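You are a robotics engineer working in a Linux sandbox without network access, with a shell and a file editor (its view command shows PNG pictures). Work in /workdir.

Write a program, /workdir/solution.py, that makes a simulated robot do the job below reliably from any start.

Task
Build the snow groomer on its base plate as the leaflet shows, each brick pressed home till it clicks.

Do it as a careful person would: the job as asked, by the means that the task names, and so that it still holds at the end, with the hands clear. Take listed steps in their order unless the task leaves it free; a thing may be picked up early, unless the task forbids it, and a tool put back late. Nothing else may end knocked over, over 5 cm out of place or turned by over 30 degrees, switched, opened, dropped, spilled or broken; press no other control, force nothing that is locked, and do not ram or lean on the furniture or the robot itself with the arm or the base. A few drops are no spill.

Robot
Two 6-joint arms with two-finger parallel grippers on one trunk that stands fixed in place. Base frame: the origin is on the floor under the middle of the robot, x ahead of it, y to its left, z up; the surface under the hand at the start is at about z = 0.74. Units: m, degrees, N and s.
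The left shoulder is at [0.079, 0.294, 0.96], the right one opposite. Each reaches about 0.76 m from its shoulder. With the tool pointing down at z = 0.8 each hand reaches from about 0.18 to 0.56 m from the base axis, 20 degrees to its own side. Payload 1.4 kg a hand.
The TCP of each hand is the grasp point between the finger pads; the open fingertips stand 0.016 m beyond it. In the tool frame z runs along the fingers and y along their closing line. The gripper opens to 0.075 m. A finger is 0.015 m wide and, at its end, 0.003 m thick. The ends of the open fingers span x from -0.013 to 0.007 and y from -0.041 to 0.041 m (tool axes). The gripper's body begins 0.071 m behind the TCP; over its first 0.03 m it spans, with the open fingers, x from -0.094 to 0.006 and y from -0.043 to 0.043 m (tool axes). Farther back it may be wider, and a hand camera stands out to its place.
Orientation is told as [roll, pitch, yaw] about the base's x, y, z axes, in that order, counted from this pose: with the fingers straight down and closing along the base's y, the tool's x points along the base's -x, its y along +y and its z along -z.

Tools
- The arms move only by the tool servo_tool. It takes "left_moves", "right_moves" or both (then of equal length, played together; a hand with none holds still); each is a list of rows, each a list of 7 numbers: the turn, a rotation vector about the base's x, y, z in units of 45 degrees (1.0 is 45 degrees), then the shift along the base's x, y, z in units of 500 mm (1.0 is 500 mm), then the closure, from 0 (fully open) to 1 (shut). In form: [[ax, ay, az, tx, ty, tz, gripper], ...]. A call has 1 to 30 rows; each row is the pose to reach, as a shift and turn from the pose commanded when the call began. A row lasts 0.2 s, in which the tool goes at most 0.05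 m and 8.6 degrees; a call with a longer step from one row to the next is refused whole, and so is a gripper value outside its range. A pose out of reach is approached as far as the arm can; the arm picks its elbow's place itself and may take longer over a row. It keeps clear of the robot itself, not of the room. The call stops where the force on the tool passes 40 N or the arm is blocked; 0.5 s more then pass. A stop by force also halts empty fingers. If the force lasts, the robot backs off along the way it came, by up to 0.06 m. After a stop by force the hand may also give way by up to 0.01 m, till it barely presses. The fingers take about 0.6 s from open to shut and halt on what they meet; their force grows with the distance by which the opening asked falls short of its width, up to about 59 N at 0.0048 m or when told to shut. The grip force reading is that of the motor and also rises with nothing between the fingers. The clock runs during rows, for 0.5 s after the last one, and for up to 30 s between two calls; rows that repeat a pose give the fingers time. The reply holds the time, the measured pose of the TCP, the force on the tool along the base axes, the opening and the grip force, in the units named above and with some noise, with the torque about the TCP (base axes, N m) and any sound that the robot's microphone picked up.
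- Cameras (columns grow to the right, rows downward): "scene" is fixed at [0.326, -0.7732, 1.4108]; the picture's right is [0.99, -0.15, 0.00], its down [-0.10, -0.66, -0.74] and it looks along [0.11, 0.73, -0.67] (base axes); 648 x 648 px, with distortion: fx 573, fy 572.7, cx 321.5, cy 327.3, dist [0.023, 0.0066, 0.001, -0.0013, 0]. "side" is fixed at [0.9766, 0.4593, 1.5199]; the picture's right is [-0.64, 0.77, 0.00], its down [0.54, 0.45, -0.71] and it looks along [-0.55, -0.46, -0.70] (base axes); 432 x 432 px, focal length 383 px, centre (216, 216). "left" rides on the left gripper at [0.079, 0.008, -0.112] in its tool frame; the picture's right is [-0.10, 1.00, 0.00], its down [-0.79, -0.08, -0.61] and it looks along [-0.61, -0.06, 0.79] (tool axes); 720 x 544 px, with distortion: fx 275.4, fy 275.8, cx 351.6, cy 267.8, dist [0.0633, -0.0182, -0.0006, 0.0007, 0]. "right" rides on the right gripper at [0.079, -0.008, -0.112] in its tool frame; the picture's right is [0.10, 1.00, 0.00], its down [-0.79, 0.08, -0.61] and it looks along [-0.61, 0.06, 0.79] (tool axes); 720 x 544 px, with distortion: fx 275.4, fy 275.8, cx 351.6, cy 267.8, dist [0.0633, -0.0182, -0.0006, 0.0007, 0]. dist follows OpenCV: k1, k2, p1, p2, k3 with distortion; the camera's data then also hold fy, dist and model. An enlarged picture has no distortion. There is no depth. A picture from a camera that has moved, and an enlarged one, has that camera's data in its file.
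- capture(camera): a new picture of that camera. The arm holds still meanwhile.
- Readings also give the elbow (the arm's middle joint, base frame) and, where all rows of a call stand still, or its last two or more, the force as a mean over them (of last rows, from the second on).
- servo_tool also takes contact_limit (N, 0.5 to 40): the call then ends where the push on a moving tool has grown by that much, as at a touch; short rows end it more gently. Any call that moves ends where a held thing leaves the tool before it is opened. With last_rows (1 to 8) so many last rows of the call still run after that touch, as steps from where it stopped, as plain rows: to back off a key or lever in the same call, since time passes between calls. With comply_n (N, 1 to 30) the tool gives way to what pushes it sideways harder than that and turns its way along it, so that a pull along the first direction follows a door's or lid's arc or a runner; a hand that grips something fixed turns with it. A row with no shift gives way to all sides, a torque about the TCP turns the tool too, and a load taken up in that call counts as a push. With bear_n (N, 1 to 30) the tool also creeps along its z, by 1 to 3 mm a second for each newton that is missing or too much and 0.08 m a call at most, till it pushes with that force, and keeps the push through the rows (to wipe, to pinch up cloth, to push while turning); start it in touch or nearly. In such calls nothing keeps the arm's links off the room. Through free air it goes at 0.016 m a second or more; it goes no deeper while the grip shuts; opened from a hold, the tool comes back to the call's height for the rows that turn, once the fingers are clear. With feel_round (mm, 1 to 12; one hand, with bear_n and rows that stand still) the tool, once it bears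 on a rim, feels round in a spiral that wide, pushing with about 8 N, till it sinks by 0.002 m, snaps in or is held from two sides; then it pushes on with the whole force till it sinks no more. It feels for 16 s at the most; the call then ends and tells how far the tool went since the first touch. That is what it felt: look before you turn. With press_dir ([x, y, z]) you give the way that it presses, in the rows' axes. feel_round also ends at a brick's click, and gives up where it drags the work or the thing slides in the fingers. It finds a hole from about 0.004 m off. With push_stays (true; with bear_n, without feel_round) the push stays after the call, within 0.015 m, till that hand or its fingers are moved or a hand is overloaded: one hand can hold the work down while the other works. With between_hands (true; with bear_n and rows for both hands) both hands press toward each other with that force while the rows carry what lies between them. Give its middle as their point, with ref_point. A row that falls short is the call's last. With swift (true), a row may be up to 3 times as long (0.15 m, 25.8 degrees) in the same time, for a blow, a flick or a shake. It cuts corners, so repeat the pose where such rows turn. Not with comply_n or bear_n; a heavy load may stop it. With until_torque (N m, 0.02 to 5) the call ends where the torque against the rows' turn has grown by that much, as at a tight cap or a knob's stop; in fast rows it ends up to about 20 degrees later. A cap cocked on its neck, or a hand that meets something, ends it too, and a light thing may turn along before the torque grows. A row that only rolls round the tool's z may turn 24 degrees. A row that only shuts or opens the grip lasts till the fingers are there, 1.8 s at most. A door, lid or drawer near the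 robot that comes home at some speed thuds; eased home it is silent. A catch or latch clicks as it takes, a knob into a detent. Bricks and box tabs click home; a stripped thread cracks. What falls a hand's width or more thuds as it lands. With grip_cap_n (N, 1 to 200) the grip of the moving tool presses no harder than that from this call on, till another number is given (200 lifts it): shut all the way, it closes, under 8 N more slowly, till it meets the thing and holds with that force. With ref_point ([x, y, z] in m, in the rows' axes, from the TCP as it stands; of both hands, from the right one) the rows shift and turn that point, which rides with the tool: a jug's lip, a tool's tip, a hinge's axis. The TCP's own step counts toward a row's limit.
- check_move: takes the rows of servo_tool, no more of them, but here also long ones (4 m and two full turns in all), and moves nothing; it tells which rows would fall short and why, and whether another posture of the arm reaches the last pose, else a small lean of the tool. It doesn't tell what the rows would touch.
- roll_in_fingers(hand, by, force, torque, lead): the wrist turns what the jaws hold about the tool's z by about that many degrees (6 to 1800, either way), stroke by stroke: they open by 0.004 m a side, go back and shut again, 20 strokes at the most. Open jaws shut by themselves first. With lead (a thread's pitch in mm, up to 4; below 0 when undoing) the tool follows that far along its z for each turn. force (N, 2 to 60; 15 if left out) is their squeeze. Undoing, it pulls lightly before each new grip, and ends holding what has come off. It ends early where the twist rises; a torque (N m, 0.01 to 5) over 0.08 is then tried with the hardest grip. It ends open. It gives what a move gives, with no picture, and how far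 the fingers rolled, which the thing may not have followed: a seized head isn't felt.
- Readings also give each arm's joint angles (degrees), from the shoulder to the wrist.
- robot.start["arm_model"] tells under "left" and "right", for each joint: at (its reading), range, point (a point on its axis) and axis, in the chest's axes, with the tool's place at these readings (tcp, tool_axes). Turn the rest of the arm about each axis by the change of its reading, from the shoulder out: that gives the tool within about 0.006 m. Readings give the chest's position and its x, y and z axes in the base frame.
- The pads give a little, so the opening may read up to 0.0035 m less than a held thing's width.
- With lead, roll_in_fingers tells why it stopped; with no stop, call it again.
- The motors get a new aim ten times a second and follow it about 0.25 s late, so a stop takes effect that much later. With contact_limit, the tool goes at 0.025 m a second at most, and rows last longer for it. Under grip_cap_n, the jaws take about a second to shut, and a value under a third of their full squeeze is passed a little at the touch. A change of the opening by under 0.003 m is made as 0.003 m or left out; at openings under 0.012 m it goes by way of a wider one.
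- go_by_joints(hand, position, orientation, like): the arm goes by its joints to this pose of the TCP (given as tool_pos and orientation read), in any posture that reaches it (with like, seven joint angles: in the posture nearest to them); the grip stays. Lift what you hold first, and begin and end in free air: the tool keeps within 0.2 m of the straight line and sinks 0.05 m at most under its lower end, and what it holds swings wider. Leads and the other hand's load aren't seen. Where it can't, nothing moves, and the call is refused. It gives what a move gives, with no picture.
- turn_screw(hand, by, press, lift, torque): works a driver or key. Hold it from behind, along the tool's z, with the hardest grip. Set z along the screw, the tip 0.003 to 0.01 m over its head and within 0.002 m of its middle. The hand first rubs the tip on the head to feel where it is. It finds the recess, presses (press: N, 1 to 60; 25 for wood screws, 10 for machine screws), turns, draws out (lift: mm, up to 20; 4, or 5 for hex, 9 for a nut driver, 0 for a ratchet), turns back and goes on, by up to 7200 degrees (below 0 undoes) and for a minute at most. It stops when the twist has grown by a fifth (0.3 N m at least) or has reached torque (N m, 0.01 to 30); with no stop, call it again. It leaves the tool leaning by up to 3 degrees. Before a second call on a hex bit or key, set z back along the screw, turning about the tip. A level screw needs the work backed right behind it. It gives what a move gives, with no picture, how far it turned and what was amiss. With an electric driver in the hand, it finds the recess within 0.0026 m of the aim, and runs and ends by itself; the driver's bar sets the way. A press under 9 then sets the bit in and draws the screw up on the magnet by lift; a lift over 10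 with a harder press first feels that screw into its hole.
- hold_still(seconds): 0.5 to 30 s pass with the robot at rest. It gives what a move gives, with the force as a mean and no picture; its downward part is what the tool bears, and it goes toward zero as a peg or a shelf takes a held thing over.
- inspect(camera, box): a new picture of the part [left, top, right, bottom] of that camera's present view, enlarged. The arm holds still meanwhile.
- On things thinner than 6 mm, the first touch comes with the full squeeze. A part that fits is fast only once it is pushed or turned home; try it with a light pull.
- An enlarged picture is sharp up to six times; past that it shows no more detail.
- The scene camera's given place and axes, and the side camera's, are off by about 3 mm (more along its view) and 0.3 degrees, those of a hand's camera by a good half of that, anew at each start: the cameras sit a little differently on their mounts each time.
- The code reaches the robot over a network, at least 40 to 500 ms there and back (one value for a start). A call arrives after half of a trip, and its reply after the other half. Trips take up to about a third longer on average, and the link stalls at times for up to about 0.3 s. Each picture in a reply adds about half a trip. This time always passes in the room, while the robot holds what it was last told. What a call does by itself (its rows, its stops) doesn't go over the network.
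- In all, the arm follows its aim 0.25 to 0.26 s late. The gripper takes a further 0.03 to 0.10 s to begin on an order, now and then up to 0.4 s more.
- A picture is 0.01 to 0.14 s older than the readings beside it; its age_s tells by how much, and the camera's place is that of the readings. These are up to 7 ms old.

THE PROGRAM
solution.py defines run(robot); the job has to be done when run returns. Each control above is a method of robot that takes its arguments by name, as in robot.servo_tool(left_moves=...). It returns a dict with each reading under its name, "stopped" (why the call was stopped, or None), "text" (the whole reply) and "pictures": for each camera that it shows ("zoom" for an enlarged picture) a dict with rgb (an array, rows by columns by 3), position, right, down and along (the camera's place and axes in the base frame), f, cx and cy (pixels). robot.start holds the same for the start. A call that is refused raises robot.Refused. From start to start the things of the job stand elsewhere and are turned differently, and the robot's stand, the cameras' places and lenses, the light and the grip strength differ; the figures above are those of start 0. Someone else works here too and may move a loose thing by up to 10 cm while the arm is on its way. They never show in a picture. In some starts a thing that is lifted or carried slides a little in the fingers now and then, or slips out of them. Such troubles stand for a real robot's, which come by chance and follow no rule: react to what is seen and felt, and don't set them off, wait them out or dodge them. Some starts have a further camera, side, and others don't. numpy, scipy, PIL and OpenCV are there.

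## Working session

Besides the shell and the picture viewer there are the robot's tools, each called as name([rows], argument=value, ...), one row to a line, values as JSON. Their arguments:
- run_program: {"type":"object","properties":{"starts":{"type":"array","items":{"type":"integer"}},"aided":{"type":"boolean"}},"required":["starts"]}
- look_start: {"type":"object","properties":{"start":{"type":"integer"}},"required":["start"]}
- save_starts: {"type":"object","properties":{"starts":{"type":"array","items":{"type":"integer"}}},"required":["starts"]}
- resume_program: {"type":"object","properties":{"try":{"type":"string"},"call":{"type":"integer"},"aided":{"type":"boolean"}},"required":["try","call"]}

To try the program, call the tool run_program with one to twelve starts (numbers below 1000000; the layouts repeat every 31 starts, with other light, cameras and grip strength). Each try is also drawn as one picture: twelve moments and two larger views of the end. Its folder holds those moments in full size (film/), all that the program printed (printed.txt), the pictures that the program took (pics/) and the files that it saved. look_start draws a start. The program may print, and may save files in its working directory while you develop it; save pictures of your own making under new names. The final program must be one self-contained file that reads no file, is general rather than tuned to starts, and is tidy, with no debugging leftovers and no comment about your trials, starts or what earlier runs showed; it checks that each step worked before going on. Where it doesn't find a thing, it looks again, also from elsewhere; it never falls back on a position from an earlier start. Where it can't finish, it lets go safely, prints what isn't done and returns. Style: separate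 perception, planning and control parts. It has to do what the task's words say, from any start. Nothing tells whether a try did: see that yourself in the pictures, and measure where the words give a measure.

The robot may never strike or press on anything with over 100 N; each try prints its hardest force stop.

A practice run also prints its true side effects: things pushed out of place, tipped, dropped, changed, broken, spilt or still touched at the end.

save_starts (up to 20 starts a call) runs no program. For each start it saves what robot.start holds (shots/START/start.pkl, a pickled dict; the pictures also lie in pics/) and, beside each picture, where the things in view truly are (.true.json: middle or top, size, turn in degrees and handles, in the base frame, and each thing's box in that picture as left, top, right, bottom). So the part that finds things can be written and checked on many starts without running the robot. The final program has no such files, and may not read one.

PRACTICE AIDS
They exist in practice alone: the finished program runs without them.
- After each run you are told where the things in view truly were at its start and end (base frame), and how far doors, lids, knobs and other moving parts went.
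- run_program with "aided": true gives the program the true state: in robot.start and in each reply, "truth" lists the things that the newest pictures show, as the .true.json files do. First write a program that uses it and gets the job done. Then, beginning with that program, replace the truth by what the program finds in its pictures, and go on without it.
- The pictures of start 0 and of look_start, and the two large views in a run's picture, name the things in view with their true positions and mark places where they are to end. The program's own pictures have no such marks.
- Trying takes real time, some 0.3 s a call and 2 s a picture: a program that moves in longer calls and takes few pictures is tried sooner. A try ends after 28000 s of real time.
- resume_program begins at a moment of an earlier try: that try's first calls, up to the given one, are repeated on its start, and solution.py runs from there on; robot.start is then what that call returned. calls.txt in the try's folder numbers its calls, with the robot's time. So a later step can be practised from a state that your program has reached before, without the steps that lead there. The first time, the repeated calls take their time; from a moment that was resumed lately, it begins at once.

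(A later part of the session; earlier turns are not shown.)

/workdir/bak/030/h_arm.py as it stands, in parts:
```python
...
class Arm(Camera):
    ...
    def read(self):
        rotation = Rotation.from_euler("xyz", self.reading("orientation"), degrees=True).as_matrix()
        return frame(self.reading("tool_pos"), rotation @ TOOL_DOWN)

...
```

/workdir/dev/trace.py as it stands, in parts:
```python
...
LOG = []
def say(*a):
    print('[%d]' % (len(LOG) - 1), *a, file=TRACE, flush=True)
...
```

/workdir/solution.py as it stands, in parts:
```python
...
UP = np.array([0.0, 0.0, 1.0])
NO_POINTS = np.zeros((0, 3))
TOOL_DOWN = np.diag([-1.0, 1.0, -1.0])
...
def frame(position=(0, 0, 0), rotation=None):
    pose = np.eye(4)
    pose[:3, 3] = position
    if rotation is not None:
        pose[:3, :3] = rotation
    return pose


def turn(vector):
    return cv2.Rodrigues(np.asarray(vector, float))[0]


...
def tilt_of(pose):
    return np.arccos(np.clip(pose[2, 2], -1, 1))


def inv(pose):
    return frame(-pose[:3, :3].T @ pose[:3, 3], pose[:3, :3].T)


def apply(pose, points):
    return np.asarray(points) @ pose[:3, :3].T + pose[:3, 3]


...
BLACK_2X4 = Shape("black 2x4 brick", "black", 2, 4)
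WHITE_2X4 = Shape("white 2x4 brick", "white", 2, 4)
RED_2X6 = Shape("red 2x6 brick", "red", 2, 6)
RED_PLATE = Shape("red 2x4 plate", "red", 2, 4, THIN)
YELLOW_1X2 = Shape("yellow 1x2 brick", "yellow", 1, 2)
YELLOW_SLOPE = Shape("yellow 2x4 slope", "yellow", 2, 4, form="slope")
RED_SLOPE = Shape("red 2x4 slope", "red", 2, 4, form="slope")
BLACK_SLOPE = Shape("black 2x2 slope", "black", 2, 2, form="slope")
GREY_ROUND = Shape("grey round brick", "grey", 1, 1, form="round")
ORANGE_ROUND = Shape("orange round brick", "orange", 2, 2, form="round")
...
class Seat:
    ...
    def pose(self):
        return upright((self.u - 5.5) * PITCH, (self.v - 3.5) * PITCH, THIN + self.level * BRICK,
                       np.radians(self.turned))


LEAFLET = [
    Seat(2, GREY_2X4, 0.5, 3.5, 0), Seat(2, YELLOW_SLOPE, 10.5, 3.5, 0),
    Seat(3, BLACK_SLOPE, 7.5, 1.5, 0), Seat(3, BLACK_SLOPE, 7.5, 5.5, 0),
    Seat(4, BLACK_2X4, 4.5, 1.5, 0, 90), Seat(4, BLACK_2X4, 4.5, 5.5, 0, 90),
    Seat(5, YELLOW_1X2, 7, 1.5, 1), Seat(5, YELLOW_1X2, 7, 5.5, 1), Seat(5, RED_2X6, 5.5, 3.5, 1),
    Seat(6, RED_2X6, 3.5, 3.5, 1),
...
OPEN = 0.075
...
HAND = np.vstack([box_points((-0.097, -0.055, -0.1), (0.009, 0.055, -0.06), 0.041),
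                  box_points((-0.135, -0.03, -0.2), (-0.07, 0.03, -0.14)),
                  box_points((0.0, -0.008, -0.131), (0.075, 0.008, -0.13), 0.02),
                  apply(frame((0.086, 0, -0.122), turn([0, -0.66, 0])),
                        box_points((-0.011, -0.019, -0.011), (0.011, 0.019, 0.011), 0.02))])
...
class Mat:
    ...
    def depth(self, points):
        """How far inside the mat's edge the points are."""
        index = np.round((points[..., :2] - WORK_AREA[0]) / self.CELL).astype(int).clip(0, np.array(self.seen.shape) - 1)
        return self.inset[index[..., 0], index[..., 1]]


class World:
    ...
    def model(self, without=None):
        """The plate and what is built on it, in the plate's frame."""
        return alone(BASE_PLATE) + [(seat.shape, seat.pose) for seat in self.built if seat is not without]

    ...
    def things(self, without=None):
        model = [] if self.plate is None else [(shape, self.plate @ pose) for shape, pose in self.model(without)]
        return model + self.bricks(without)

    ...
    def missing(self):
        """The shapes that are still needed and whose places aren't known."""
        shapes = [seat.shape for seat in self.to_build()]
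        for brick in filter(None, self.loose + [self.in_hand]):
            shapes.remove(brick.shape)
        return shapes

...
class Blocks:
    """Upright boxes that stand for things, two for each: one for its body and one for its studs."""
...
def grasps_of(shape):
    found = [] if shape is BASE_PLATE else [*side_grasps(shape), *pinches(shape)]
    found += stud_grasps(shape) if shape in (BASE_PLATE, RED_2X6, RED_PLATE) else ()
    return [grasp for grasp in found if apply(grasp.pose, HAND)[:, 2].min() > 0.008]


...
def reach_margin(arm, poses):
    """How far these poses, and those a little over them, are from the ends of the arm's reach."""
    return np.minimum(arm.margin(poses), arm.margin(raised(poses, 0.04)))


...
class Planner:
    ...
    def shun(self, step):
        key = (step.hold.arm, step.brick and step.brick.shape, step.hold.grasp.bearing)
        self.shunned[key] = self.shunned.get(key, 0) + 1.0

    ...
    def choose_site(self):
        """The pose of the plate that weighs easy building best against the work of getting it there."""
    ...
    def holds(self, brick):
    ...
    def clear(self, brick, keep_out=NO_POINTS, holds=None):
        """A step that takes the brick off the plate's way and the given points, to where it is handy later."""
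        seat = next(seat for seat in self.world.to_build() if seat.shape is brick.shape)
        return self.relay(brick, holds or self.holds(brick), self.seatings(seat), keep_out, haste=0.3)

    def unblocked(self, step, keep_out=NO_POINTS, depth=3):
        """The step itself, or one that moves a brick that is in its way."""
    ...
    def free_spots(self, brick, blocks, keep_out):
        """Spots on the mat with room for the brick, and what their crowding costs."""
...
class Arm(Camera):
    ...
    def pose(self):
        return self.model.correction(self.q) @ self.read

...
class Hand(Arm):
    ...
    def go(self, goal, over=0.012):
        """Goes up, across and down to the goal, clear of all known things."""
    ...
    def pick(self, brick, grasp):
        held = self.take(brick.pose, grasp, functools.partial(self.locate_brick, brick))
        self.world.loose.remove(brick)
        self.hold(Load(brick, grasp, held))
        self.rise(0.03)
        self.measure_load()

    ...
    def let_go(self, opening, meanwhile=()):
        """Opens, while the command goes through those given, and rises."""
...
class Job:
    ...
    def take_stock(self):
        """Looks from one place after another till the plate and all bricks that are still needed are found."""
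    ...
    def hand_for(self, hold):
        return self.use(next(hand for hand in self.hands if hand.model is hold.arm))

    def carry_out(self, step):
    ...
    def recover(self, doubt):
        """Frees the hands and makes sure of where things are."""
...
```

```bash
cd /workdir && cat dev/build.sh dev/show.sh; cat > exp/topple.py <<'E'


# ---- dev bench: drops tilted bricks, then lets the recovery right them
def _bench(self):
    world, planner = self.world, self.planner
    world.disturbed = True
    rng = np.random.default_rng(int(abs(world.plate[0, 3]) * 1e6))
    planner.site = planner.choose_site()
    order = [YELLOW_1X2, GREY_ROUND] + list(rng.permutation([BLACK_SLOPE, ORANGE_ROUND, BLACK_2X4, WHITE_2X4, RED_SLOPE, RED_2X6, RED_PLATE, YELLOW_SLOPE, YELLOW_1X2]))
    for shape in order:
        if len(LOG) > 750: break
        try:
            opts = [(h.cost, id(h), h, b) for b in world.loose if b.shape is shape and not b.astray for h in planner.holds(b, [g for g in grasps_of(shape) if not g.touch and abs(g.pose[2, 0]) < .55]) if not h.blockers]
            if not opts: continue
            _, _, hold, brick = min(opts)
            hand = self.hand_for(hold)
            spots, crowd = planner.free_spots(brick, Blocks(world.things(brick)), NO_POINTS)
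            r = np.linalg.norm(spots[:, :2] - hand.model.base, axis=1)
            merit = crowd + 10 * np.maximum(abs(r - .42) - .05, 0) + 60 * np.maximum(.09 - world.mat.depth(spots), 0) + rng.uniform(0, .5, len(r))
            spot = spots[merit.argmin()]
            onplate = rng.uniform() < .35 and np.linalg.norm(world.plate[:2, 3] - hand.model.base) < .55
            if onplate: spot = apply(world.plate, [rng.uniform(-.08, .08), rng.uniform(-.05, .05), .008])
            goals = []
            for _ in range(300):
                tool = frame(spot + UP * (.03 + shape.radius), turn(UP * rng.uniform(0, 7)) @ turn([np.radians(rng.uniform(-60, 60)), np.radians(rng.uniform(-60, 60)), 0]) @ TOOL_DOWN)
                if reach_margin(hand.model, tool) > 8 and apply(tool, HAND)[:, 2].min() > world.table + .05 and tilt_of(tool @ inv(hold.grasp.pose)) > 1.0: goals.append(tool)
            if not goals: continue
            say('BENCH', shape, 'plate' * int(onplate), spot.round(3))
            hand.pick(brick, hold.grasp)
            hand.go(goals[0], .03)
            brick.pose = hand.pose @ hand.load.held
            world.dropped.append(brick)
            hand.let_go(OPEN)
        except Mishap as m:
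            pass
        doubt = False
        for _ in range(7):
            try:
                self.recover(doubt); doubt = False
                if world.missing():
                    self.take_stock()
                astray = [b for b in world.loose if b.astray]
                say('STATE missing', world.missing(), 'astray', [(b.shape, round(np.degrees(tilt_of(b.pose)))) for b in astray])
                if not astray: break
                step = planner.unblocked(planner.clear(astray[0]))
                if step is None:
                    say('NO STEP'); astray[0].astray = False; break
                say('   goal tilt %.0f tool %.0f > %.0f' % (np.degrees(tilt_of(step.goal)), *[np.degrees(np.arctan2(-T[2, 0], -T[2, 2])) for T in (step.brick.pose @ step.hold.grasp.pose, step.goal @ step.hold.grasp.pose)]))
                self.carry_out(step)
            except Mishap as m:
                doubt = True
                if 'step' in locals() and step: planner.shun(step)
        if world.missing(): say('LOST', world.missing()); break
Job.build = _bench
_finish = Job.finish
def _quiet(self):
    self.world.built = list(LEAFLET); self.active.link.clicks = 99; _finish(self)
Job.finish = _quiet
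E
dev/build.sh dev/trace.py exp/topple.py && python3 -c "import ast;ast.parse(open('solution.py').read())"
```

```text
#!/bin/bash
# usage: build.sh [extra files...]   (src + extras -> solution.py)
cd /workdir; cat src/*.py "$@" > solution.py; python3 -m py_compile solution.py
#!/bin/bash
# usage: show.sh RUN_START [from [to]]  -- compact trace
f=$(ls -d /workdir/runs/$1*)/trace.txt
awk -F'[][]' -v a=${2:-0} -v b=${3:-99999} '$2+0>=a && $2+0<=b' $f | grep -v "${SKIP:-held 0.[6-9]\|model 0.[6-9]\|near 0.[6-9]}" | sed "s/  */ /g; s/~ {.bear_n[^}]*}/~/; s/it sank and bears again, or is held from two sides/SANK/; s/ T -\?[0-9][^d]*dt/ dt/; s/the \(left\|right\) tool went since the first touch/went/; s/ | off/ off/; s/ sc / s /" | cut -c1-${W:-130}
```

run_program(starts=[1,3,4,5,7,10], aided=true)

```text
start 1: the program ran to its end; ended at 455 s after 185 calls; force stops 0; side effects: none; picture: runs/034_start1/film.png
truly, at the start (base frame, m): light blue base plate middle [0.447, -0.015, 0.745], turned 5.0 degrees; yellow two-by-four sloped brick middle [0.556, -0.213, 0.752], turned -1.0 degrees; grey two-by-four brick middle [0.538, 0.189, 0.752], turned -146.0 degrees; black two-by-two sloped brick middle [0.408, -0.467, 0.752], turned 164.0 degrees; black two-by-two sloped brick middle [0.386, -0.274, 0.752], turned -128.0 degrees; black two-by-four brick middle [0.623, -0.385, 0.752], turned -131.0 degrees; black two-by-four brick middle [0.433, 0.214, 0.752], turned -95.0 degrees; red two-by-six brick middle [0.493, 0.464, 0.752], turned -130.0 degrees; yellow one-by-two brick middle [0.533, -0.123, 0.752], turned -160.0 degrees; yellow one-by-two brick middle [0.729, 0.257, 0.752], turned -78.0 degrees; red two-by-six brick middle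 [0.409, -0.197, 0.752], turned -153.0 degrees; white two-by-four brick middle [0.615, 0.097, 0.752], turned 60.0 degrees; red two-by-four sloped brick middle [0.655, -0.147, 0.752], turned -23.0 degrees; red two-by-four building plate middle [0.623, -0.509, 0.745], turned 99.0 degrees; orange round brick middle [0.514, 0.095, 0.752], turned 9.0 degrees; grey round brick middle [0.374, 0.092, 0.752], turned 125.0 degrees
truly, at the end (base frame, m): light blue base plate middle [0.447, -0.015, 0.745], turned 5.0 degrees; yellow two-by-four sloped brick middle [0.556, -0.213, 0.752], turned -1.0 degrees; grey two-by-four brick middle [0.538, 0.189, 0.752], turned -146.0 degrees; black two-by-two sloped brick middle [0.408, -0.467, 0.752], turned 164.0 degrees; black two-by-two sloped brick middle [0.386, -0.274, 0.752], turned -128.0 degrees; black two-by-four brick middle [0.623, -0.385, 0.752], turned -131.0 degrees; black two-by-four brick middle [0.394, 0.248, 0.752], turned 119.0 degrees; red two-by-six brick middle [0.515, 0.49, 0.752], turned -126.0 degrees; yellow one-by-two brick middle [0.533, -0.123, 0.752], turned -160.0 degrees; yellow one-by-two brick middle [0.729, 0.257, 0.752], turned -78.0 degrees; red two-by-six brick middle [0.409, -0.197, 0.752], turned -153.0 degrees; white two-by-four brick middle [0.395, 0.371, 0.752], turned -43.0 degrees; red two-by-four sloped brick middle [0.655, -0.147, 0.752], turned -23.0 degrees; red two-by-four building plate middle [0.623, -0.509, 0.745], turned 99.0 degrees; orange round brick middle [0.514, 0.095, 0.752], turned 9.0 degrees; grey round brick middle [0.374, 0.092, 0.752], turned 125.0 degrees

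start 3: the program ran to its end; ended at 414 s after 194 calls; force stops 0; side effects: none; picture: runs/034_start3/film.png
truly, at the start (base frame, m): light blue base plate middle [0.432, -0.115, 0.745], turned 111.0 degrees; yellow two-by-four sloped brick middle [0.612, -0.445, 0.752], turned -164.0 degrees; grey two-by-four brick middle [0.34, 0.2, 0.752], turned -97.0 degrees; black two-by-two sloped brick middle [0.42, -0.413, 0.752], turned 24.0 degrees; black two-by-two sloped brick middle [0.378, -0.336, 0.752], turned 153.0 degrees; black two-by-four brick middle [0.581, -0.1, 0.752], turned -30.0 degrees; black two-by-four brick middle [0.57, 0.118, 0.752], turned 30.0 degrees; red two-by-six brick middle [0.623, 0.234, 0.752], turned -84.0 degrees; yellow one-by-two brick middle [0.39, 0.063, 0.752], turned -9.0 degrees; yellow one-by-two brick middle [0.353, 0.129, 0.752], turned 162.0 degrees; red two-by-six brick middle [0.63, -0.328, 0.752], turned -32.0 degrees; white two-by-four brick middle [0.328, 0.306, 0.752], turned -121.0 degrees; red two-by-four sloped brick middle [0.385, -0.495, 0.752], turned 133.0 degrees; red two-by-four building plate middle [0.497, -0.573, 0.745], turned -70.0 degrees; orange round brick middle [0.397, 0.265, 0.752], turned 77.0 degrees; grey round brick middle [0.292, -0.086, 0.752], turned 132.0 degrees
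truly, at the end (base frame, m): light blue base plate middle [0.432, -0.115, 0.745], turned 111.0 degrees; yellow two-by-four sloped brick middle [0.612, -0.445, 0.752], turned -164.0 degrees; grey two-by-four brick middle [0.34, 0.2, 0.752], turned -97.0 degrees; black two-by-two sloped brick middle [0.42, -0.413, 0.752], turned 24.0 degrees; black two-by-two sloped brick middle [0.378, -0.336, 0.752], turned 153.0 degrees; black two-by-four brick middle [0.581, -0.1, 0.752], turned -30.0 degrees; black two-by-four brick middle [0.57, 0.118, 0.752], turned 30.0 degrees; red two-by-six brick middle [0.623, 0.234, 0.752], turned -84.0 degrees; yellow one-by-two brick middle [0.39, 0.063, 0.752], turned -9.0 degrees; yellow one-by-two brick middle [0.353, 0.129, 0.752], turned 162.0 degrees; red two-by-six brick middle [0.63, -0.328, 0.752], turned -32.0 degrees; white two-by-four brick middle [0.328, 0.306, 0.752], turned -121.0 degrees; red two-by-four sloped brick middle [0.385, -0.495, 0.752], turned 133.0 degrees; red two-by-four building plate middle [0.39, -0.634, 0.745], turned 31.0 degrees; orange round brick middle [0.397, 0.265, 0.752], turned 77.0 degrees; grey round brick middle [0.292, -0.086, 0.752], turned 132.0 degrees

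start 4: the program ran to its end; ended at 599 s after 224 calls; force stops 0; side effects: none; picture: runs/034_start4/film.png
truly, at the start (base frame, m): light blue base plate middle [0.527, -0.096, 0.745], turned 92.0 degrees; yellow two-by-four sloped brick middle [0.495, -0.268, 0.752], turned 83.0 degrees; grey two-by-four brick middle [0.526, 0.09, 0.752], turned -121.0 degrees; black two-by-two sloped brick middle [0.647, -0.402, 0.752], turned -50.0 degrees; black two-by-two sloped brick middle [0.581, -0.453, 0.752], turned 104.0 degrees; black two-by-four brick middle [0.498, -0.402, 0.752], turned 167.0 degrees; black two-by-four brick middle [0.402, -0.02, 0.752], turned -169.0 degrees; red two-by-six brick middle [0.601, 0.359, 0.752], turned -36.0 degrees; yellow one-by-two brick middle [0.677, -0.024, 0.752], turned 180.0 degrees; yellow one-by-two brick middle [0.454, 0.092, 0.752], turned -64.0 degrees; red two-by-six brick middle [0.639, -0.303, 0.752], turned -143.0 degrees; white two-by-four brick middle [0.424, 0.32, 0.752], turned 142.0 degrees; red two-by-four sloped brick middle [0.481, -0.554, 0.752], turned -117.0 degrees; red two-by-four building plate middle [0.373, -0.142, 0.745], turned 90.0 degrees; orange round brick middle [0.374, 0.046, 0.752], turned 122.0 degrees; grey round brick middle [0.517, 0.193, 0.752], turned -179.0 degrees
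truly, at the end (base frame, m):

start 5: the program ran to its end; ended at 371 s after 145 calls; force stops 0; side effects: none; picture: runs/034_start5/film.png
truly, at the start (base frame, m): light blue base plate middle [0.489, -0.115, 0.745], turned 94.0 degrees; yellow two-by-four sloped brick middle [0.431, -0.476, 0.752], turned -101.0 degrees; grey two-by-four brick middle [0.339, 0.3, 0.752], turned -15.0 degrees; black two-by-two sloped brick middle [0.709, -0.389, 0.752], turned 18.0 degrees; black two-by-two sloped brick middle [0.474, -0.348, 0.752], turned -5.0 degrees; black two-by-four brick middle [0.66, -0.313, 0.752], turned 117.0 degrees; black two-by-four brick middle [0.436, 0.045, 0.752], turned -96.0 degrees; red two-by-six brick middle [0.421, 0.213, 0.752], turned -127.0 degrees; yellow one-by-two brick middle [0.381, 0.01, 0.752], turned 18.0 degrees; yellow one-by-two brick middle [0.602, 0.057, 0.752], turned 160.0 degrees; red two-by-six brick middle [0.329, -0.411, 0.752], turned 79.0 degrees; white two-by-four brick middle [0.544, 0.325, 0.752], turned 114.0 degrees; red two-by-four sloped brick middle [0.605, -0.508, 0.752], turned 147.0 degrees; red two-by-four building plate middle [0.392, -0.302, 0.745], turned 24.0 degrees; orange round brick middle [0.357, -0.237, 0.752], turned -121.0 degrees; grey round brick middle [0.486, 0.057, 0.752], turned 63.0 degrees
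truly, at the end (base frame, m): light blue base plate middle [0.489, -0.115, 0.745], turned 94.0 degrees; yellow two-by-four sloped brick middle [0.369, -0.538, 0.752], turned -120.0 degrees; grey two-by-four brick middle [0.339, 0.3, 0.752], turned -15.0 degrees; black two-by-two sloped brick middle [0.709, -0.389, 0.752], turned 18.0 degrees; black two-by-two sloped brick middle [0.474, -0.348, 0.752], turned -5.0 degrees; black two-by-four brick middle [0.66, -0.313, 0.752], turned 117.0 degrees; black two-by-four brick middle [0.436, 0.045, 0.752], turned -96.0 degrees; red two-by-six brick middle [0.421, 0.213, 0.752], turned -127.0 degrees; yellow one-by-two brick middle [0.381, 0.01, 0.752], turned 18.0 degrees; yellow one-by-two brick middle [0.602, 0.057, 0.752], turned 160.0 degrees; red two-by-six brick middle [0.412, -0.375, 0.752], turned 79.0 degrees; white two-by-four brick middle [0.583, 0.429, 0.752], turned 29.0 degrees; red two-by-four sloped brick middle [0.431, -0.496, 0.752], turned -161.0 degrees; red two-by-four building plate middle [0.392, -0.302, 0.745], turned 24.0 degrees; orange round brick middle [0.357, -0.237, 0.752], turned -121.0 degrees; grey round brick middle [0.486, 0.057, 0.752], turned 63.0 degrees

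start 7: the program ran to its end; ended at 267 s after 121 calls; force stops 0; side effects: none; picture: runs/034_start7/film.png
truly, at the start (base frame, m): light blue base plate middle [0.62, -0.016, 0.745], turned 21.0 degrees; yellow two-by-four sloped brick middle [0.651, -0.49, 0.752], turned 132.0 degrees; grey two-by-four brick middle [0.57, 0.192, 0.752], turned -87.0 degrees; black two-by-two sloped brick middle [0.443, -0.422, 0.752], turned 159.0 degrees; black two-by-two sloped brick middle [0.533, -0.376, 0.752], turned 19.0 degrees; black two-by-four brick middle [0.636, -0.289, 0.752], turned 19.0 degrees; black two-by-four brick middle [0.441, 0.185, 0.752], turned 61.0 degrees; red two-by-six brick middle [0.544, 0.305, 0.752], turned 132.0 degrees; yellow one-by-two brick middle [0.473, -0.109, 0.752], turned -94.0 degrees; yellow one-by-two brick middle [0.428, 0.28, 0.752], turned -166.0 degrees; red two-by-six brick middle [0.527, -0.484, 0.752], turned 65.0 degrees; white two-by-four brick middle [0.416, 0.046, 0.752], turned -8.0 degrees; red two-by-four sloped brick middle [0.452, -0.274, 0.752], turned -118.0 degrees; red two-by-four building plate middle [0.592, -0.176, 0.745], turned 110.0 degrees; orange round brick middle [0.501, 0.388, 0.752], turned -84.0 degrees; grey round brick middle [0.62, 0.14, 0.752], turned -165.0 degrees
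truly, at the end (base frame, m): light blue base plate middle [0.62, -0.016, 0.745], turned 21.0 degrees; yellow two-by-four sloped brick middle [0.651, -0.49, 0.752], turned 132.0 degrees; grey two-by-four brick middle [0.57, 0.192, 0.752], turned -87.0 degrees; black two-by-two sloped brick middle [0.443, -0.422, 0.752], turned 159.0 degrees; black two-by-two sloped brick middle [0.533, -0.376, 0.752], turned 19.0 degrees; black two-by-four brick middle [0.636, -0.289, 0.752], turned 19.0 degrees; black two-by-four brick middle [0.511, 0.152, 0.752], turned -90.0 degrees; red two-by-six brick middle [0.544, 0.305, 0.752], turned 132.0 degrees; yellow one-by-two brick middle [0.473, -0.109, 0.752], turned -94.0 degrees; yellow one-by-two brick middle [0.428, 0.28, 0.752], turned -166.0 degrees; red two-by-six brick middle [0.571, -0.492, 0.752], turned -119.0 degrees; white two-by-four brick middle [0.469, -0.036, 0.752], turned -6.0 degrees; red two-by-four sloped brick middle [0.51, -0.467, 0.752], turned 127.0 degrees; red two-by-four building plate middle [0.528, -0.595, 0.745], turned -43.0 degrees; orange round brick middle [0.501, 0.388, 0.752], turned -84.0 degrees; grey round brick middle [0.62, 0.14, 0.752], turned -165.0 degrees

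start 10: the program ran to its end; ended at 421 s after 194 calls; force stops 0; side effects: none; picture: runs/034_start10/film.png
truly, at the start (base frame, m): light blue base plate middle [0.504, 0.102, 0.745], turned 5.0 degrees; yellow two-by-four sloped brick middle [0.491, -0.354, 0.752], turned 55.0 degrees; grey two-by-four brick middle [0.532, 0.252, 0.752], turned 173.0 degrees; black two-by-two sloped brick middle [0.605, -0.366, 0.752], turned -71.0 degrees; black two-by-two sloped brick middle [0.602, -0.197, 0.752], turned -94.0 degrees; black two-by-four brick middle [0.424, -0.127, 0.752], turned -93.0 degrees; black two-by-four brick middle [0.496, -0.023, 0.752], turned -102.0 degrees; red two-by-six brick middle [0.687, 0.284, 0.752], turned 52.0 degrees; yellow one-by-two brick middle [0.367, -0.065, 0.752], turned -113.0 degrees; yellow one-by-two brick middle [0.495, 0.324, 0.752], turned -6.0 degrees; red two-by-six brick middle [0.491, -0.126, 0.752], turned -70.0 degrees; white two-by-four brick middle [0.374, -0.203, 0.752], turned -17.0 degrees; red two-by-four sloped brick middle [0.58, -0.27, 0.752], turned -84.0 degrees; red two-by-four building plate middle [0.411, -0.434, 0.745], turned -76.0 degrees; orange round brick middle [0.515, 0.391, 0.752], turned -63.0 degrees; grey round brick middle [0.481, 0.471, 0.752], turned 37.0 degrees
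truly, at the end (base frame, m): light blue base plate middle [0.504, 0.102, 0.745], turned 5.0 degrees; yellow two-by-four sloped brick middle [0.487, -0.457, 0.752], turned 37.0 degrees; grey two-by-four brick middle [0.532, 0.252, 0.752], turned 173.0 degrees; black two-by-two sloped brick middle [0.511, -0.111, 0.752], turned 90.0 degrees; black two-by-two sloped brick middle [0.602, -0.197, 0.752], turned -94.0 degrees; black two-by-four brick middle [0.424, -0.127, 0.752], turned -93.0 degrees; black two-by-four brick middle [0.496, -0.023, 0.752], turned -102.0 degrees; red two-by-six brick middle [0.687, 0.284, 0.752], turned 52.0 degrees; yellow one-by-two brick middle [0.367, -0.065, 0.752], turned -113.0 degrees; yellow one-by-two brick middle [0.495, 0.324, 0.752], turned -6.0 degrees; red two-by-six brick middle [0.582, -0.447, 0.752], turned 0.0 degrees; white two-by-four brick middle [0.391, 0.309, 0.752], turned -102.0 degrees; red two-by-four sloped brick middle [0.58, -0.27, 0.752], turned -84.0 degrees; red two-by-four building plate middle [0.492, -0.54, 0.745], turned 25.0 degrees; orange round brick middle [0.515, 0.391, 0.752], turned -63.0 degrees; grey round brick middle [0.481, 0.471, 0.752], turned 37.0 degrees
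```

```bash
cd /workdir; for s in 1 3 4 5 7 10; do echo "== $s"; grep -v "CAL\|SHADE\|scatter\|model " runs/034_start$s/trace.txt | awk '/BENCH/{p=1} p' | cut -c1-210 | grep -v "near 0.[6-9]\|held 0.[6-9]\|shut\|~ {'bear\|found  |" ; done
```

```text
== 1
[51] BENCH white 2x4 brick  [0.53  0.29  0.741]
[67] STRAY white 2x4 brick [('0.96', '49.9 18.5 18.3 -153.4 13.9 -89.7', np.True_)]
[67] STATE missing [] astray [(white 2x4 brick, 180)]
[67]    goal tilt 80 tool 53 > -47
[67] STEP relay white 2x4 brick left -53/32 cost 5.7 from [0.504 0.309] to [0.393 0.359] t=171
[84] STRAY white 2x4 brick []
[85] STRAY white 2x4 brick [('0.94', '-1.0 16.5 51.1 0.3 139.2 113.5', np.True_)]
[85] STATE missing [] astray [(white 2x4 brick, 180)]
[85]    goal tilt 90 tool 50 > -40
[85] STEP relay white 2x4 brick left -50/64 cost 5.8 from [0.377 0.411] to [0.396 0.38 ] t=213
[102] STRAY white 2x4 brick [('0.64', '3.1 0.4 -2.9 0.9 0.2 -179.8', np.True_)]
[102] STATE missing [] astray [(white 2x4 brick, 89)]
[102]    goal tilt 1 tool -40 > 50
[102] STEP relay white 2x4 brick left 49/64 cost 4.3 from [0.397 0.379] to [0.39 0.37] t=258
[120] STRAY white 2x4 brick [('0.83', '-0.5 -2.2 -1.3 0.5 -0.1 -0.6', np.True_), ('0.82', '-0.5 -2.1 -1.2 0.6 -0.2 -0.5', np.True_)]
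[120] STATE missing [] astray []
[120] BENCH red 2x6 brick  [0.49  0.43  0.741]
[134] STRAY red 2x6 brick []
[135] STRAY red 2x6 brick [('0.77', '-12.4 -44.1 -76.6 -60.0 -4.8 17.2', np.True_)]
[135] STATE missing [] astray []
[135] BENCH black 2x4 brick  [0.53  0.29  0.741]
[149] STRAY black 2x4 brick [('0.85', '-14.3 -38.0 -53.2 131.8 9.7 61.1', np.True_)]
[149] STATE missing [] astray [(black 2x4 brick, 180)]
[149]    goal tilt 90 tool 53 > -37
[149] STEP relay black 2x4 brick left -53/32 cost 6.8 from [0.502 0.357] to [0.396 0.279] t=368
[166] STRAY black 2x4 brick [('0.62', '0.9 3.9 -1.3 0.1 2.3 -179.8', np.True_)]
[166] STATE missing [] astray [(black 2x4 brick, 90)]
[166]    goal tilt 0 tool -40 > 50
[166] STEP relay black 2x4 brick left 50/32 cost 4.1 from [0.397 0.278] to [0.39 0.25] t=406
[169]    near 0.59 -0.3 -2.0 -0.6 0.2 -0.4 -0.4
[171]    near 0.59 -0.2 0.1 0.4 -0.0 0.2 0.3
[184] STRAY black 2x4 brick [('0.85', '-2.4 -0.9 -2.4 0.2 -0.4 -179.9', np.True_), ('0.85', '-2.4 -0.9 -2.4 -0.4 -0.2 0.2', np.True_)]
[184] STATE missing [] astray []
[185] FINISH built 15 home 99 t=455 plate 448.1 -15.6 740.4 -0.0 -0.0 -174.6
[185] END cpu 113 MB 526
== 3
[51] BENCH red 2x4 plate  [ 0.45 -0.57  0.74]
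[65] STRAY red 2x4 plate [('0.92', '42.7 -29.5 -40.9 106.6 -65.9 36.6', np.True_)]
[65] STATE missing [] astray [(red 2x4 plate, 180)]
[65]    goal tilt 90 tool -35 > 55
[65] STEP relay red 2x4 plate right 35/64 cost 7.0 from [ 0.504 -0.576] to [ 0.367 -0.606] t=145
[84] STRAY red 2x4 plate [('0.93', '7.0 -0.2 23.9 128.6 -0.7 124.7', np.True_)]
[84] STATE missing [] astray [(red 2x4 plate, 180)]
[84]    goal tilt 90 tool -35 > 55
[84] STEP relay red 2x4 plate right 35/32 cost 6.8 from [ 0.385 -0.634] to [ 0.367 -0.608] t=184
[103] STRAY red 2x4 plate [('0.93', '-0.8 -23.3 41.7 92.1 0.2 0.4', np.True_)]
[103] STATE missing [] astray [(red 2x4 plate, 180)]
[103]    goal tilt 90 tool -35 > 55
[103] STEP relay red 2x4 plate right 35/64 cost 6.9 from [ 0.408 -0.635] to [ 0.367 -0.607] t=222
[121] STRAY red 2x4 plate [('0.93', '-7.0 1.9 25.1 -0.7 -91.9 -0.9', np.True_)]
[121] STATE missing [] astray [(red 2x4 plate, 180)]
[121]    goal tilt 90 tool -35 > 55
[121] STEP relay red 2x4 plate right 35/32 cost 6.8 from [ 0.385 -0.636] to [ 0.367 -0.608] t=261
[140] STRAY red 2x4 plate [('0.92', '-1.2 -23.4 41.5 -0.3 129.1 -124.5', np.True_)]
[140] STATE missing [] astray [(red 2x4 plate, 180)]
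[140]    goal tilt 90 tool -35 > 55
[140] STEP relay red 2x4 plate right 35/64 cost 6.9 from [ 0.408 -0.635] to [ 0.368 -0.607] t=299
[159] STRAY red 2x4 plate [('0.93', '7.1 -1.5 27.6 128.5 -0.4 124.7', np.True_)]
[159] STATE missing [] astray [(red 2x4 plate, 180)]
[159]    goal tilt 90 tool -35 > 55
[159] STEP relay red 2x4 plate right 35/32 cost 6.8 from [ 0.386 -0.638] to [ 0.367 -0.608] t=338
[177] STRAY red 2x4 plate [('0.92', '-1.0 -23.7 40.2 -0.6 129.5 -124.9', np.True_)]
[177] STATE missing [] astray [(red 2x4 plate, 180)]
[177]    goal tilt 90 tool -35 > 55
[177] STEP relay red 2x4 plate right 35/64 cost 7.1 from [ 0.407 -0.635] to [ 0.367 -0.607] t=376
[193] LOST [red 2x4 plate]
[194] FINISH built 15 home 99 t=414 plate 431.6 -115.6 740.0 0.0 0.0 -69.1
[194] END cpu 102 MB 556
== 4
[52] BENCH black 2x4 brick  [ 0.43 -0.47  0.74]
[67] STRAY black 2x4 brick [('0.74', '-24.9 -15.6 -65.8 64.9 51.0 145.5', np.True_)]
[67] STATE missing [] astray []
[67] BENCH red 2x4 slope  [ 0.43 -0.63  0.74]
[82] STRAY red 2x4 slope [('0.81', '43.2 -7.8 -38.7 16.9 -55.1 -17.0', np.True_)]
[82] STATE missing [] astray []
[83] BENCH white 2x4 brick  [0.45 0.31 0.74]
[97] STRAY white 2x4 brick []
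[98] STRAY white 2x4 brick [('0.90', '37.6 44.2 -78.0 -97.1 -68.4 20.0', np.True_)]
[98] STATE missing [] astray [(white 2x4 brick, 180)]
[98]    goal tilt 80 tool 53 > -47
[98] STEP relay white 2x4 brick left -53/32 cost 5.4 from [0.468 0.412] to [0.408 0.2  ] t=256
[115] STRAY white 2x4 brick []
[116] STRAY white 2x4 brick [('0.90', '-0.8 18.1 56.5 -102.0 1.5 2.1', np.True_)]
[116] STATE missing [] astray [(white 2x4 brick, 180)]
[116]    goal tilt 80 tool -40 > 60
[116] STEP relay white 2x4 brick left 40/32 cost 4.8 from [0.416 0.139] to [0.386 0.18 ] t=304
[132] STRAY white 2x4 brick [('0.94', '3.2 -17.5 51.4 0.3 -138.8 114.1', np.True_)]
[132] STATE missing [] astray [(white 2x4 brick, 180)]
[132]    goal tilt 80 tool 53 > -47
[132] STEP relay white 2x4 brick left -53/32 cost 5.1 from [0.408 0.127] to [0.389 0.16 ] t=350
[150] STRAY white 2x4 brick [('0.93', '2.0 -16.8 53.1 102.0 0.3 0.2', np.True_)]
[150] STATE missing [] astray [(white 2x4 brick, 180)]
[150]    goal tilt 80 tool 53 > -47
[150] STEP relay white 2x4 brick left -53/32 cost 5.2 from [0.397 0.105] to [0.389 0.161] t=397
[168] STRAY white 2x4 brick [('0.93', '-1.1 19.4 58.9 -101.1 0.2 0.7', np.False_)]
[169] STRAY white 2x4 brick [('0.89', '-0.8 19.2 58.7 -0.3 -138.6 -113.8', np.False_)]
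[173]    found white 2x4 0.91/-0.0 | missing 0
[173] STATE missing [] astray [(white 2x4 brick, 180)]
[173]    goal tilt 80 tool 53 > -47
[173] STEP relay white 2x4 brick left -53/32 cost 5.2 from [0.394 0.101] to [0.389 0.161] t=456
[191] STRAY white 2x4 brick [('0.93', '1.0 -18.9 53.8 101.7 -0.1 0.2', np.True_)]
[191] STATE missing [] astray [(white 2x4 brick, 180)]
[191]    goal tilt 80 tool 53 > -47
[191] STEP relay white 2x4 brick left -53/32 cost 5.2 from [0.395 0.103] to [0.389 0.161] t=507
[208] STRAY white 2x4 brick [('0.93', '-0.2 18.4 52.7 -101.1 0.2 0.9', np.True_)]
[208] STATE missing [] astray [(white 2x4 brick, 180)]
[208]    goal tilt 80 tool -40 > 60
[208] STEP relay white 2x4 brick left 40/32 cost 5.1 from [0.392 0.105] to [0.387 0.181] t=553
[223] LOST [white 2x4 brick]
[224] FINISH built 15 home 99 t=599 plate 527.3 -96.4 739.0 0.0 0.0 91.9
[224] END cpu 128 MB 567
== 5
[52] BENCH white 2x4 brick  [0.51 0.39 0.74]
[66] STRAY white 2x4 brick [('0.83', '23.3 -68.2 -61.8 -71.4 -6.3 -72.6', np.True_)]
[66] STATE missing [] astray []
[67] BENCH yellow 2x4 slope  [ 0.43 -0.49  0.74]
[81] STRAY yellow 2x4 slope [('0.90', '-67.6 21.5 13.3 -51.8 -163.2 -41.7', np.True_)]
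[81] STATE missing [] astray [(yellow 2x4 slope, 140)]
[81]    goal tilt 140 tool 0 > 0
[81] STEP relay yellow 2x4 slope right 40/64 cost 9.5 from [ 0.385 -0.514] to [ 0.393 -0.524] t=212
[98] STRAY yellow 2x4 slope [('0.91', '0.9 0.5 0.2 -0.3 -0.2 0.1', np.True_)]
[98] STATE missing [] astray [(yellow 2x4 slope, 139)]
[98]    goal tilt 49 tool -35 > 55
[98] STEP relay yellow 2x4 slope right 76/64 cost 5.0 from [ 0.393 -0.522] to [ 0.371 -0.528] t=249
[115] STRAY yellow 2x4 slope [('0.73', '16.2 -0.4 0.2 1.4 -48.2 -3.4', np.True_)]
[115] STATE missing [] astray []
[115] BENCH red 2x4 slope  [ 0.43 -0.47  0.74]
[130] STRAY red 2x4 slope [('0.76', '-24.2 -39.8 -35.9 -47.1 35.3 34.3', np.True_)]
[130] STATE missing [] astray []
[130] BENCH red 2x4 plate  [ 0.51 -0.45  0.74]
[135]       ~ {'contact_limit': 10} contact
[136]       ~ {'contact_limit': 18} contact
[138] MISHAP the right hand touched something on its way down
[138] STATE missing [] astray []
[138] BENCH red 2x6 brick  [ 0.55 -0.45  0.74]
[141]    near 0.02 -13.7 -8.3 2.7 0.6 -0.1 -5.5
[141] MISHAP the red 2x6 brick isn't where it was
[144]    found red 2x6 0.78/-0.7 | missing 0
[144] STATE missing [] astray []
[145] FINISH built 15 home 99 t=370 plate 489.4 -115.9 739.9 0.0 0.0 -86.0
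[145] END cpu 92 MB 561
== 7
[55] BENCH white 2x4 brick  [0.49 0.09 0.74]
[57]    near 0.08 -15.0 1.2 2.0 -0.9 -0.2 7.2
[57] MISHAP the white 2x4 brick isn't where it was
[60]    found white 2x4 0.77/0.4 | missing 0
[60] STATE missing [] astray []
[61] BENCH black 2x4 brick  [0.49 0.15 0.74]
[74] STRAY black 2x4 brick [('0.76', '46.6 3.7 -34.4 -77.8 -10.8 141.1', np.True_)]
[74] STATE missing [] astray []
[75] BENCH red 2x4 plate  [ 0.49 -0.59  0.74]
[90] STRAY red 2x4 plate [('0.85', '7.5 -35.7 -51.4 -31.9 68.3 133.6', np.True_)]
[90] STATE missing [] astray []
[90] BENCH red 2x6 brick  [ 0.51 -0.49  0.74]
[105] STRAY red 2x6 brick [('0.86', '-1.7 52.7 -66.1 46.7 75.1 -144.9', np.True_)]
[105] STATE missing [] astray []
[106] BENCH red 2x4 slope  [ 0.51 -0.45  0.74]
[120] STRAY red 2x4 slope [('0.84', '34.0 -33.0 -32.6 -37.7 -44.7 -11.0', np.True_)]
[120] STATE missing [] astray []
[121] FINISH built 15 home 99 t=267 plate 621.1 -16.5 739.9 0.0 0.0 21.1
[121] END cpu 78 MB 574
== 10
[49] BENCH red 2x6 brick  [ 0.53 -0.49  0.74]
[63] STRAY red 2x6 brick [('0.85', '-37.0 26.7 -78.2 44.0 45.2 -0.9', np.True_)]
[63] STATE missing [] astray []
[63] BENCH black 2x2 slope  [ 0.51 -0.19  0.74]
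[78] STRAY black 2x2 slope [('0.65', '41.6 -25.6 26.1 -50.8 65.6 -11.6', np.True_)]
[78] STATE missing [] astray [(black 2x2 slope, 140)]
[78]    goal tilt 140 tool 15 > 15
[78] STEP relay black 2x2 slope right -55/32 cost 9.8 from [ 0.517 -0.154] to [ 0.49  -0.184] t=184
[96] STRAY black 2x2 slope [('0.83', '1.5 1.7 -0.3 0.0 -0.9 0.2', np.True_)]
[96] STATE missing [] astray [(black 2x2 slope, 139)]
[96]    goal tilt 49 tool -35 > 55
[96] STEP relay black 2x2 slope right 76/32 cost 5.3 from [ 0.491 -0.181] to [ 0.51  -0.113] t=214
[114] STRAY black 2x2 slope [('0.78', '9.2 -1.3 -5.8 0.2 -48.4 -0.2', np.True_)]
[114] STATE missing [] astray []
[114] BENCH red 2x4 plate  [ 0.45 -0.53  0.74]
[128] STRAY red 2x4 plate [('0.83', '39.0 4.8 -51.6 75.5 42.5 -153.0', np.True_)]
[128] STATE missing [] astray []
[128] BENCH yellow 2x4 slope  [ 0.45 -0.45  0.74]
[142] STRAY yellow 2x4 slope [('0.80', '-30.8 27.2 -46.9 40.6 42.8 -29.6', np.True_)]
[142] STATE missing [] astray []
[142] BENCH white 2x4 brick  [ 0.45 -0.33  0.74]
[155] STRAY white 2x4 brick [('0.91', '-23.3 18.1 -82.7 -130.8 15.2 -58.6', np.True_)]
[155] STATE missing [] astray [(white 2x4 brick, 180)]
[155]    goal tilt 100 tool 45 > -35
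[155] STEP relay white 2x4 brick right -45/32 cost 8.1 from [ 0.546 -0.329] to [ 0.396 -0.218] t=336
[173] STRAY white 2x4 brick [('0.57', '0.9 3.2 -6.3 9.5 -0.1 -0.1', np.True_)]
[173] STATE missing [] astray [(white 2x4 brick, 90)]
[173]    goal tilt 0 tool 53 > -37
[173] STEP relay white 2x4 brick left -37/32 cost 5.9 from [ 0.399 -0.222] to [0.39 0.31] t=370
[193] STRAY white 2x4 brick [('0.79', '-0.4 -1.6 0.4 -0.2 -0.2 -0.0', np.True_), ('0.79', '-0.4 -1.5 0.4 -0.3 0.1 179.9', np.True_)]
[193] STATE missing [] astray []
[194] FINISH built 15 home 99 t=421 plate 505.2 102.5 739.7 -0.0 -0.0 -174.6
[194] END cpu 104 MB 559
```

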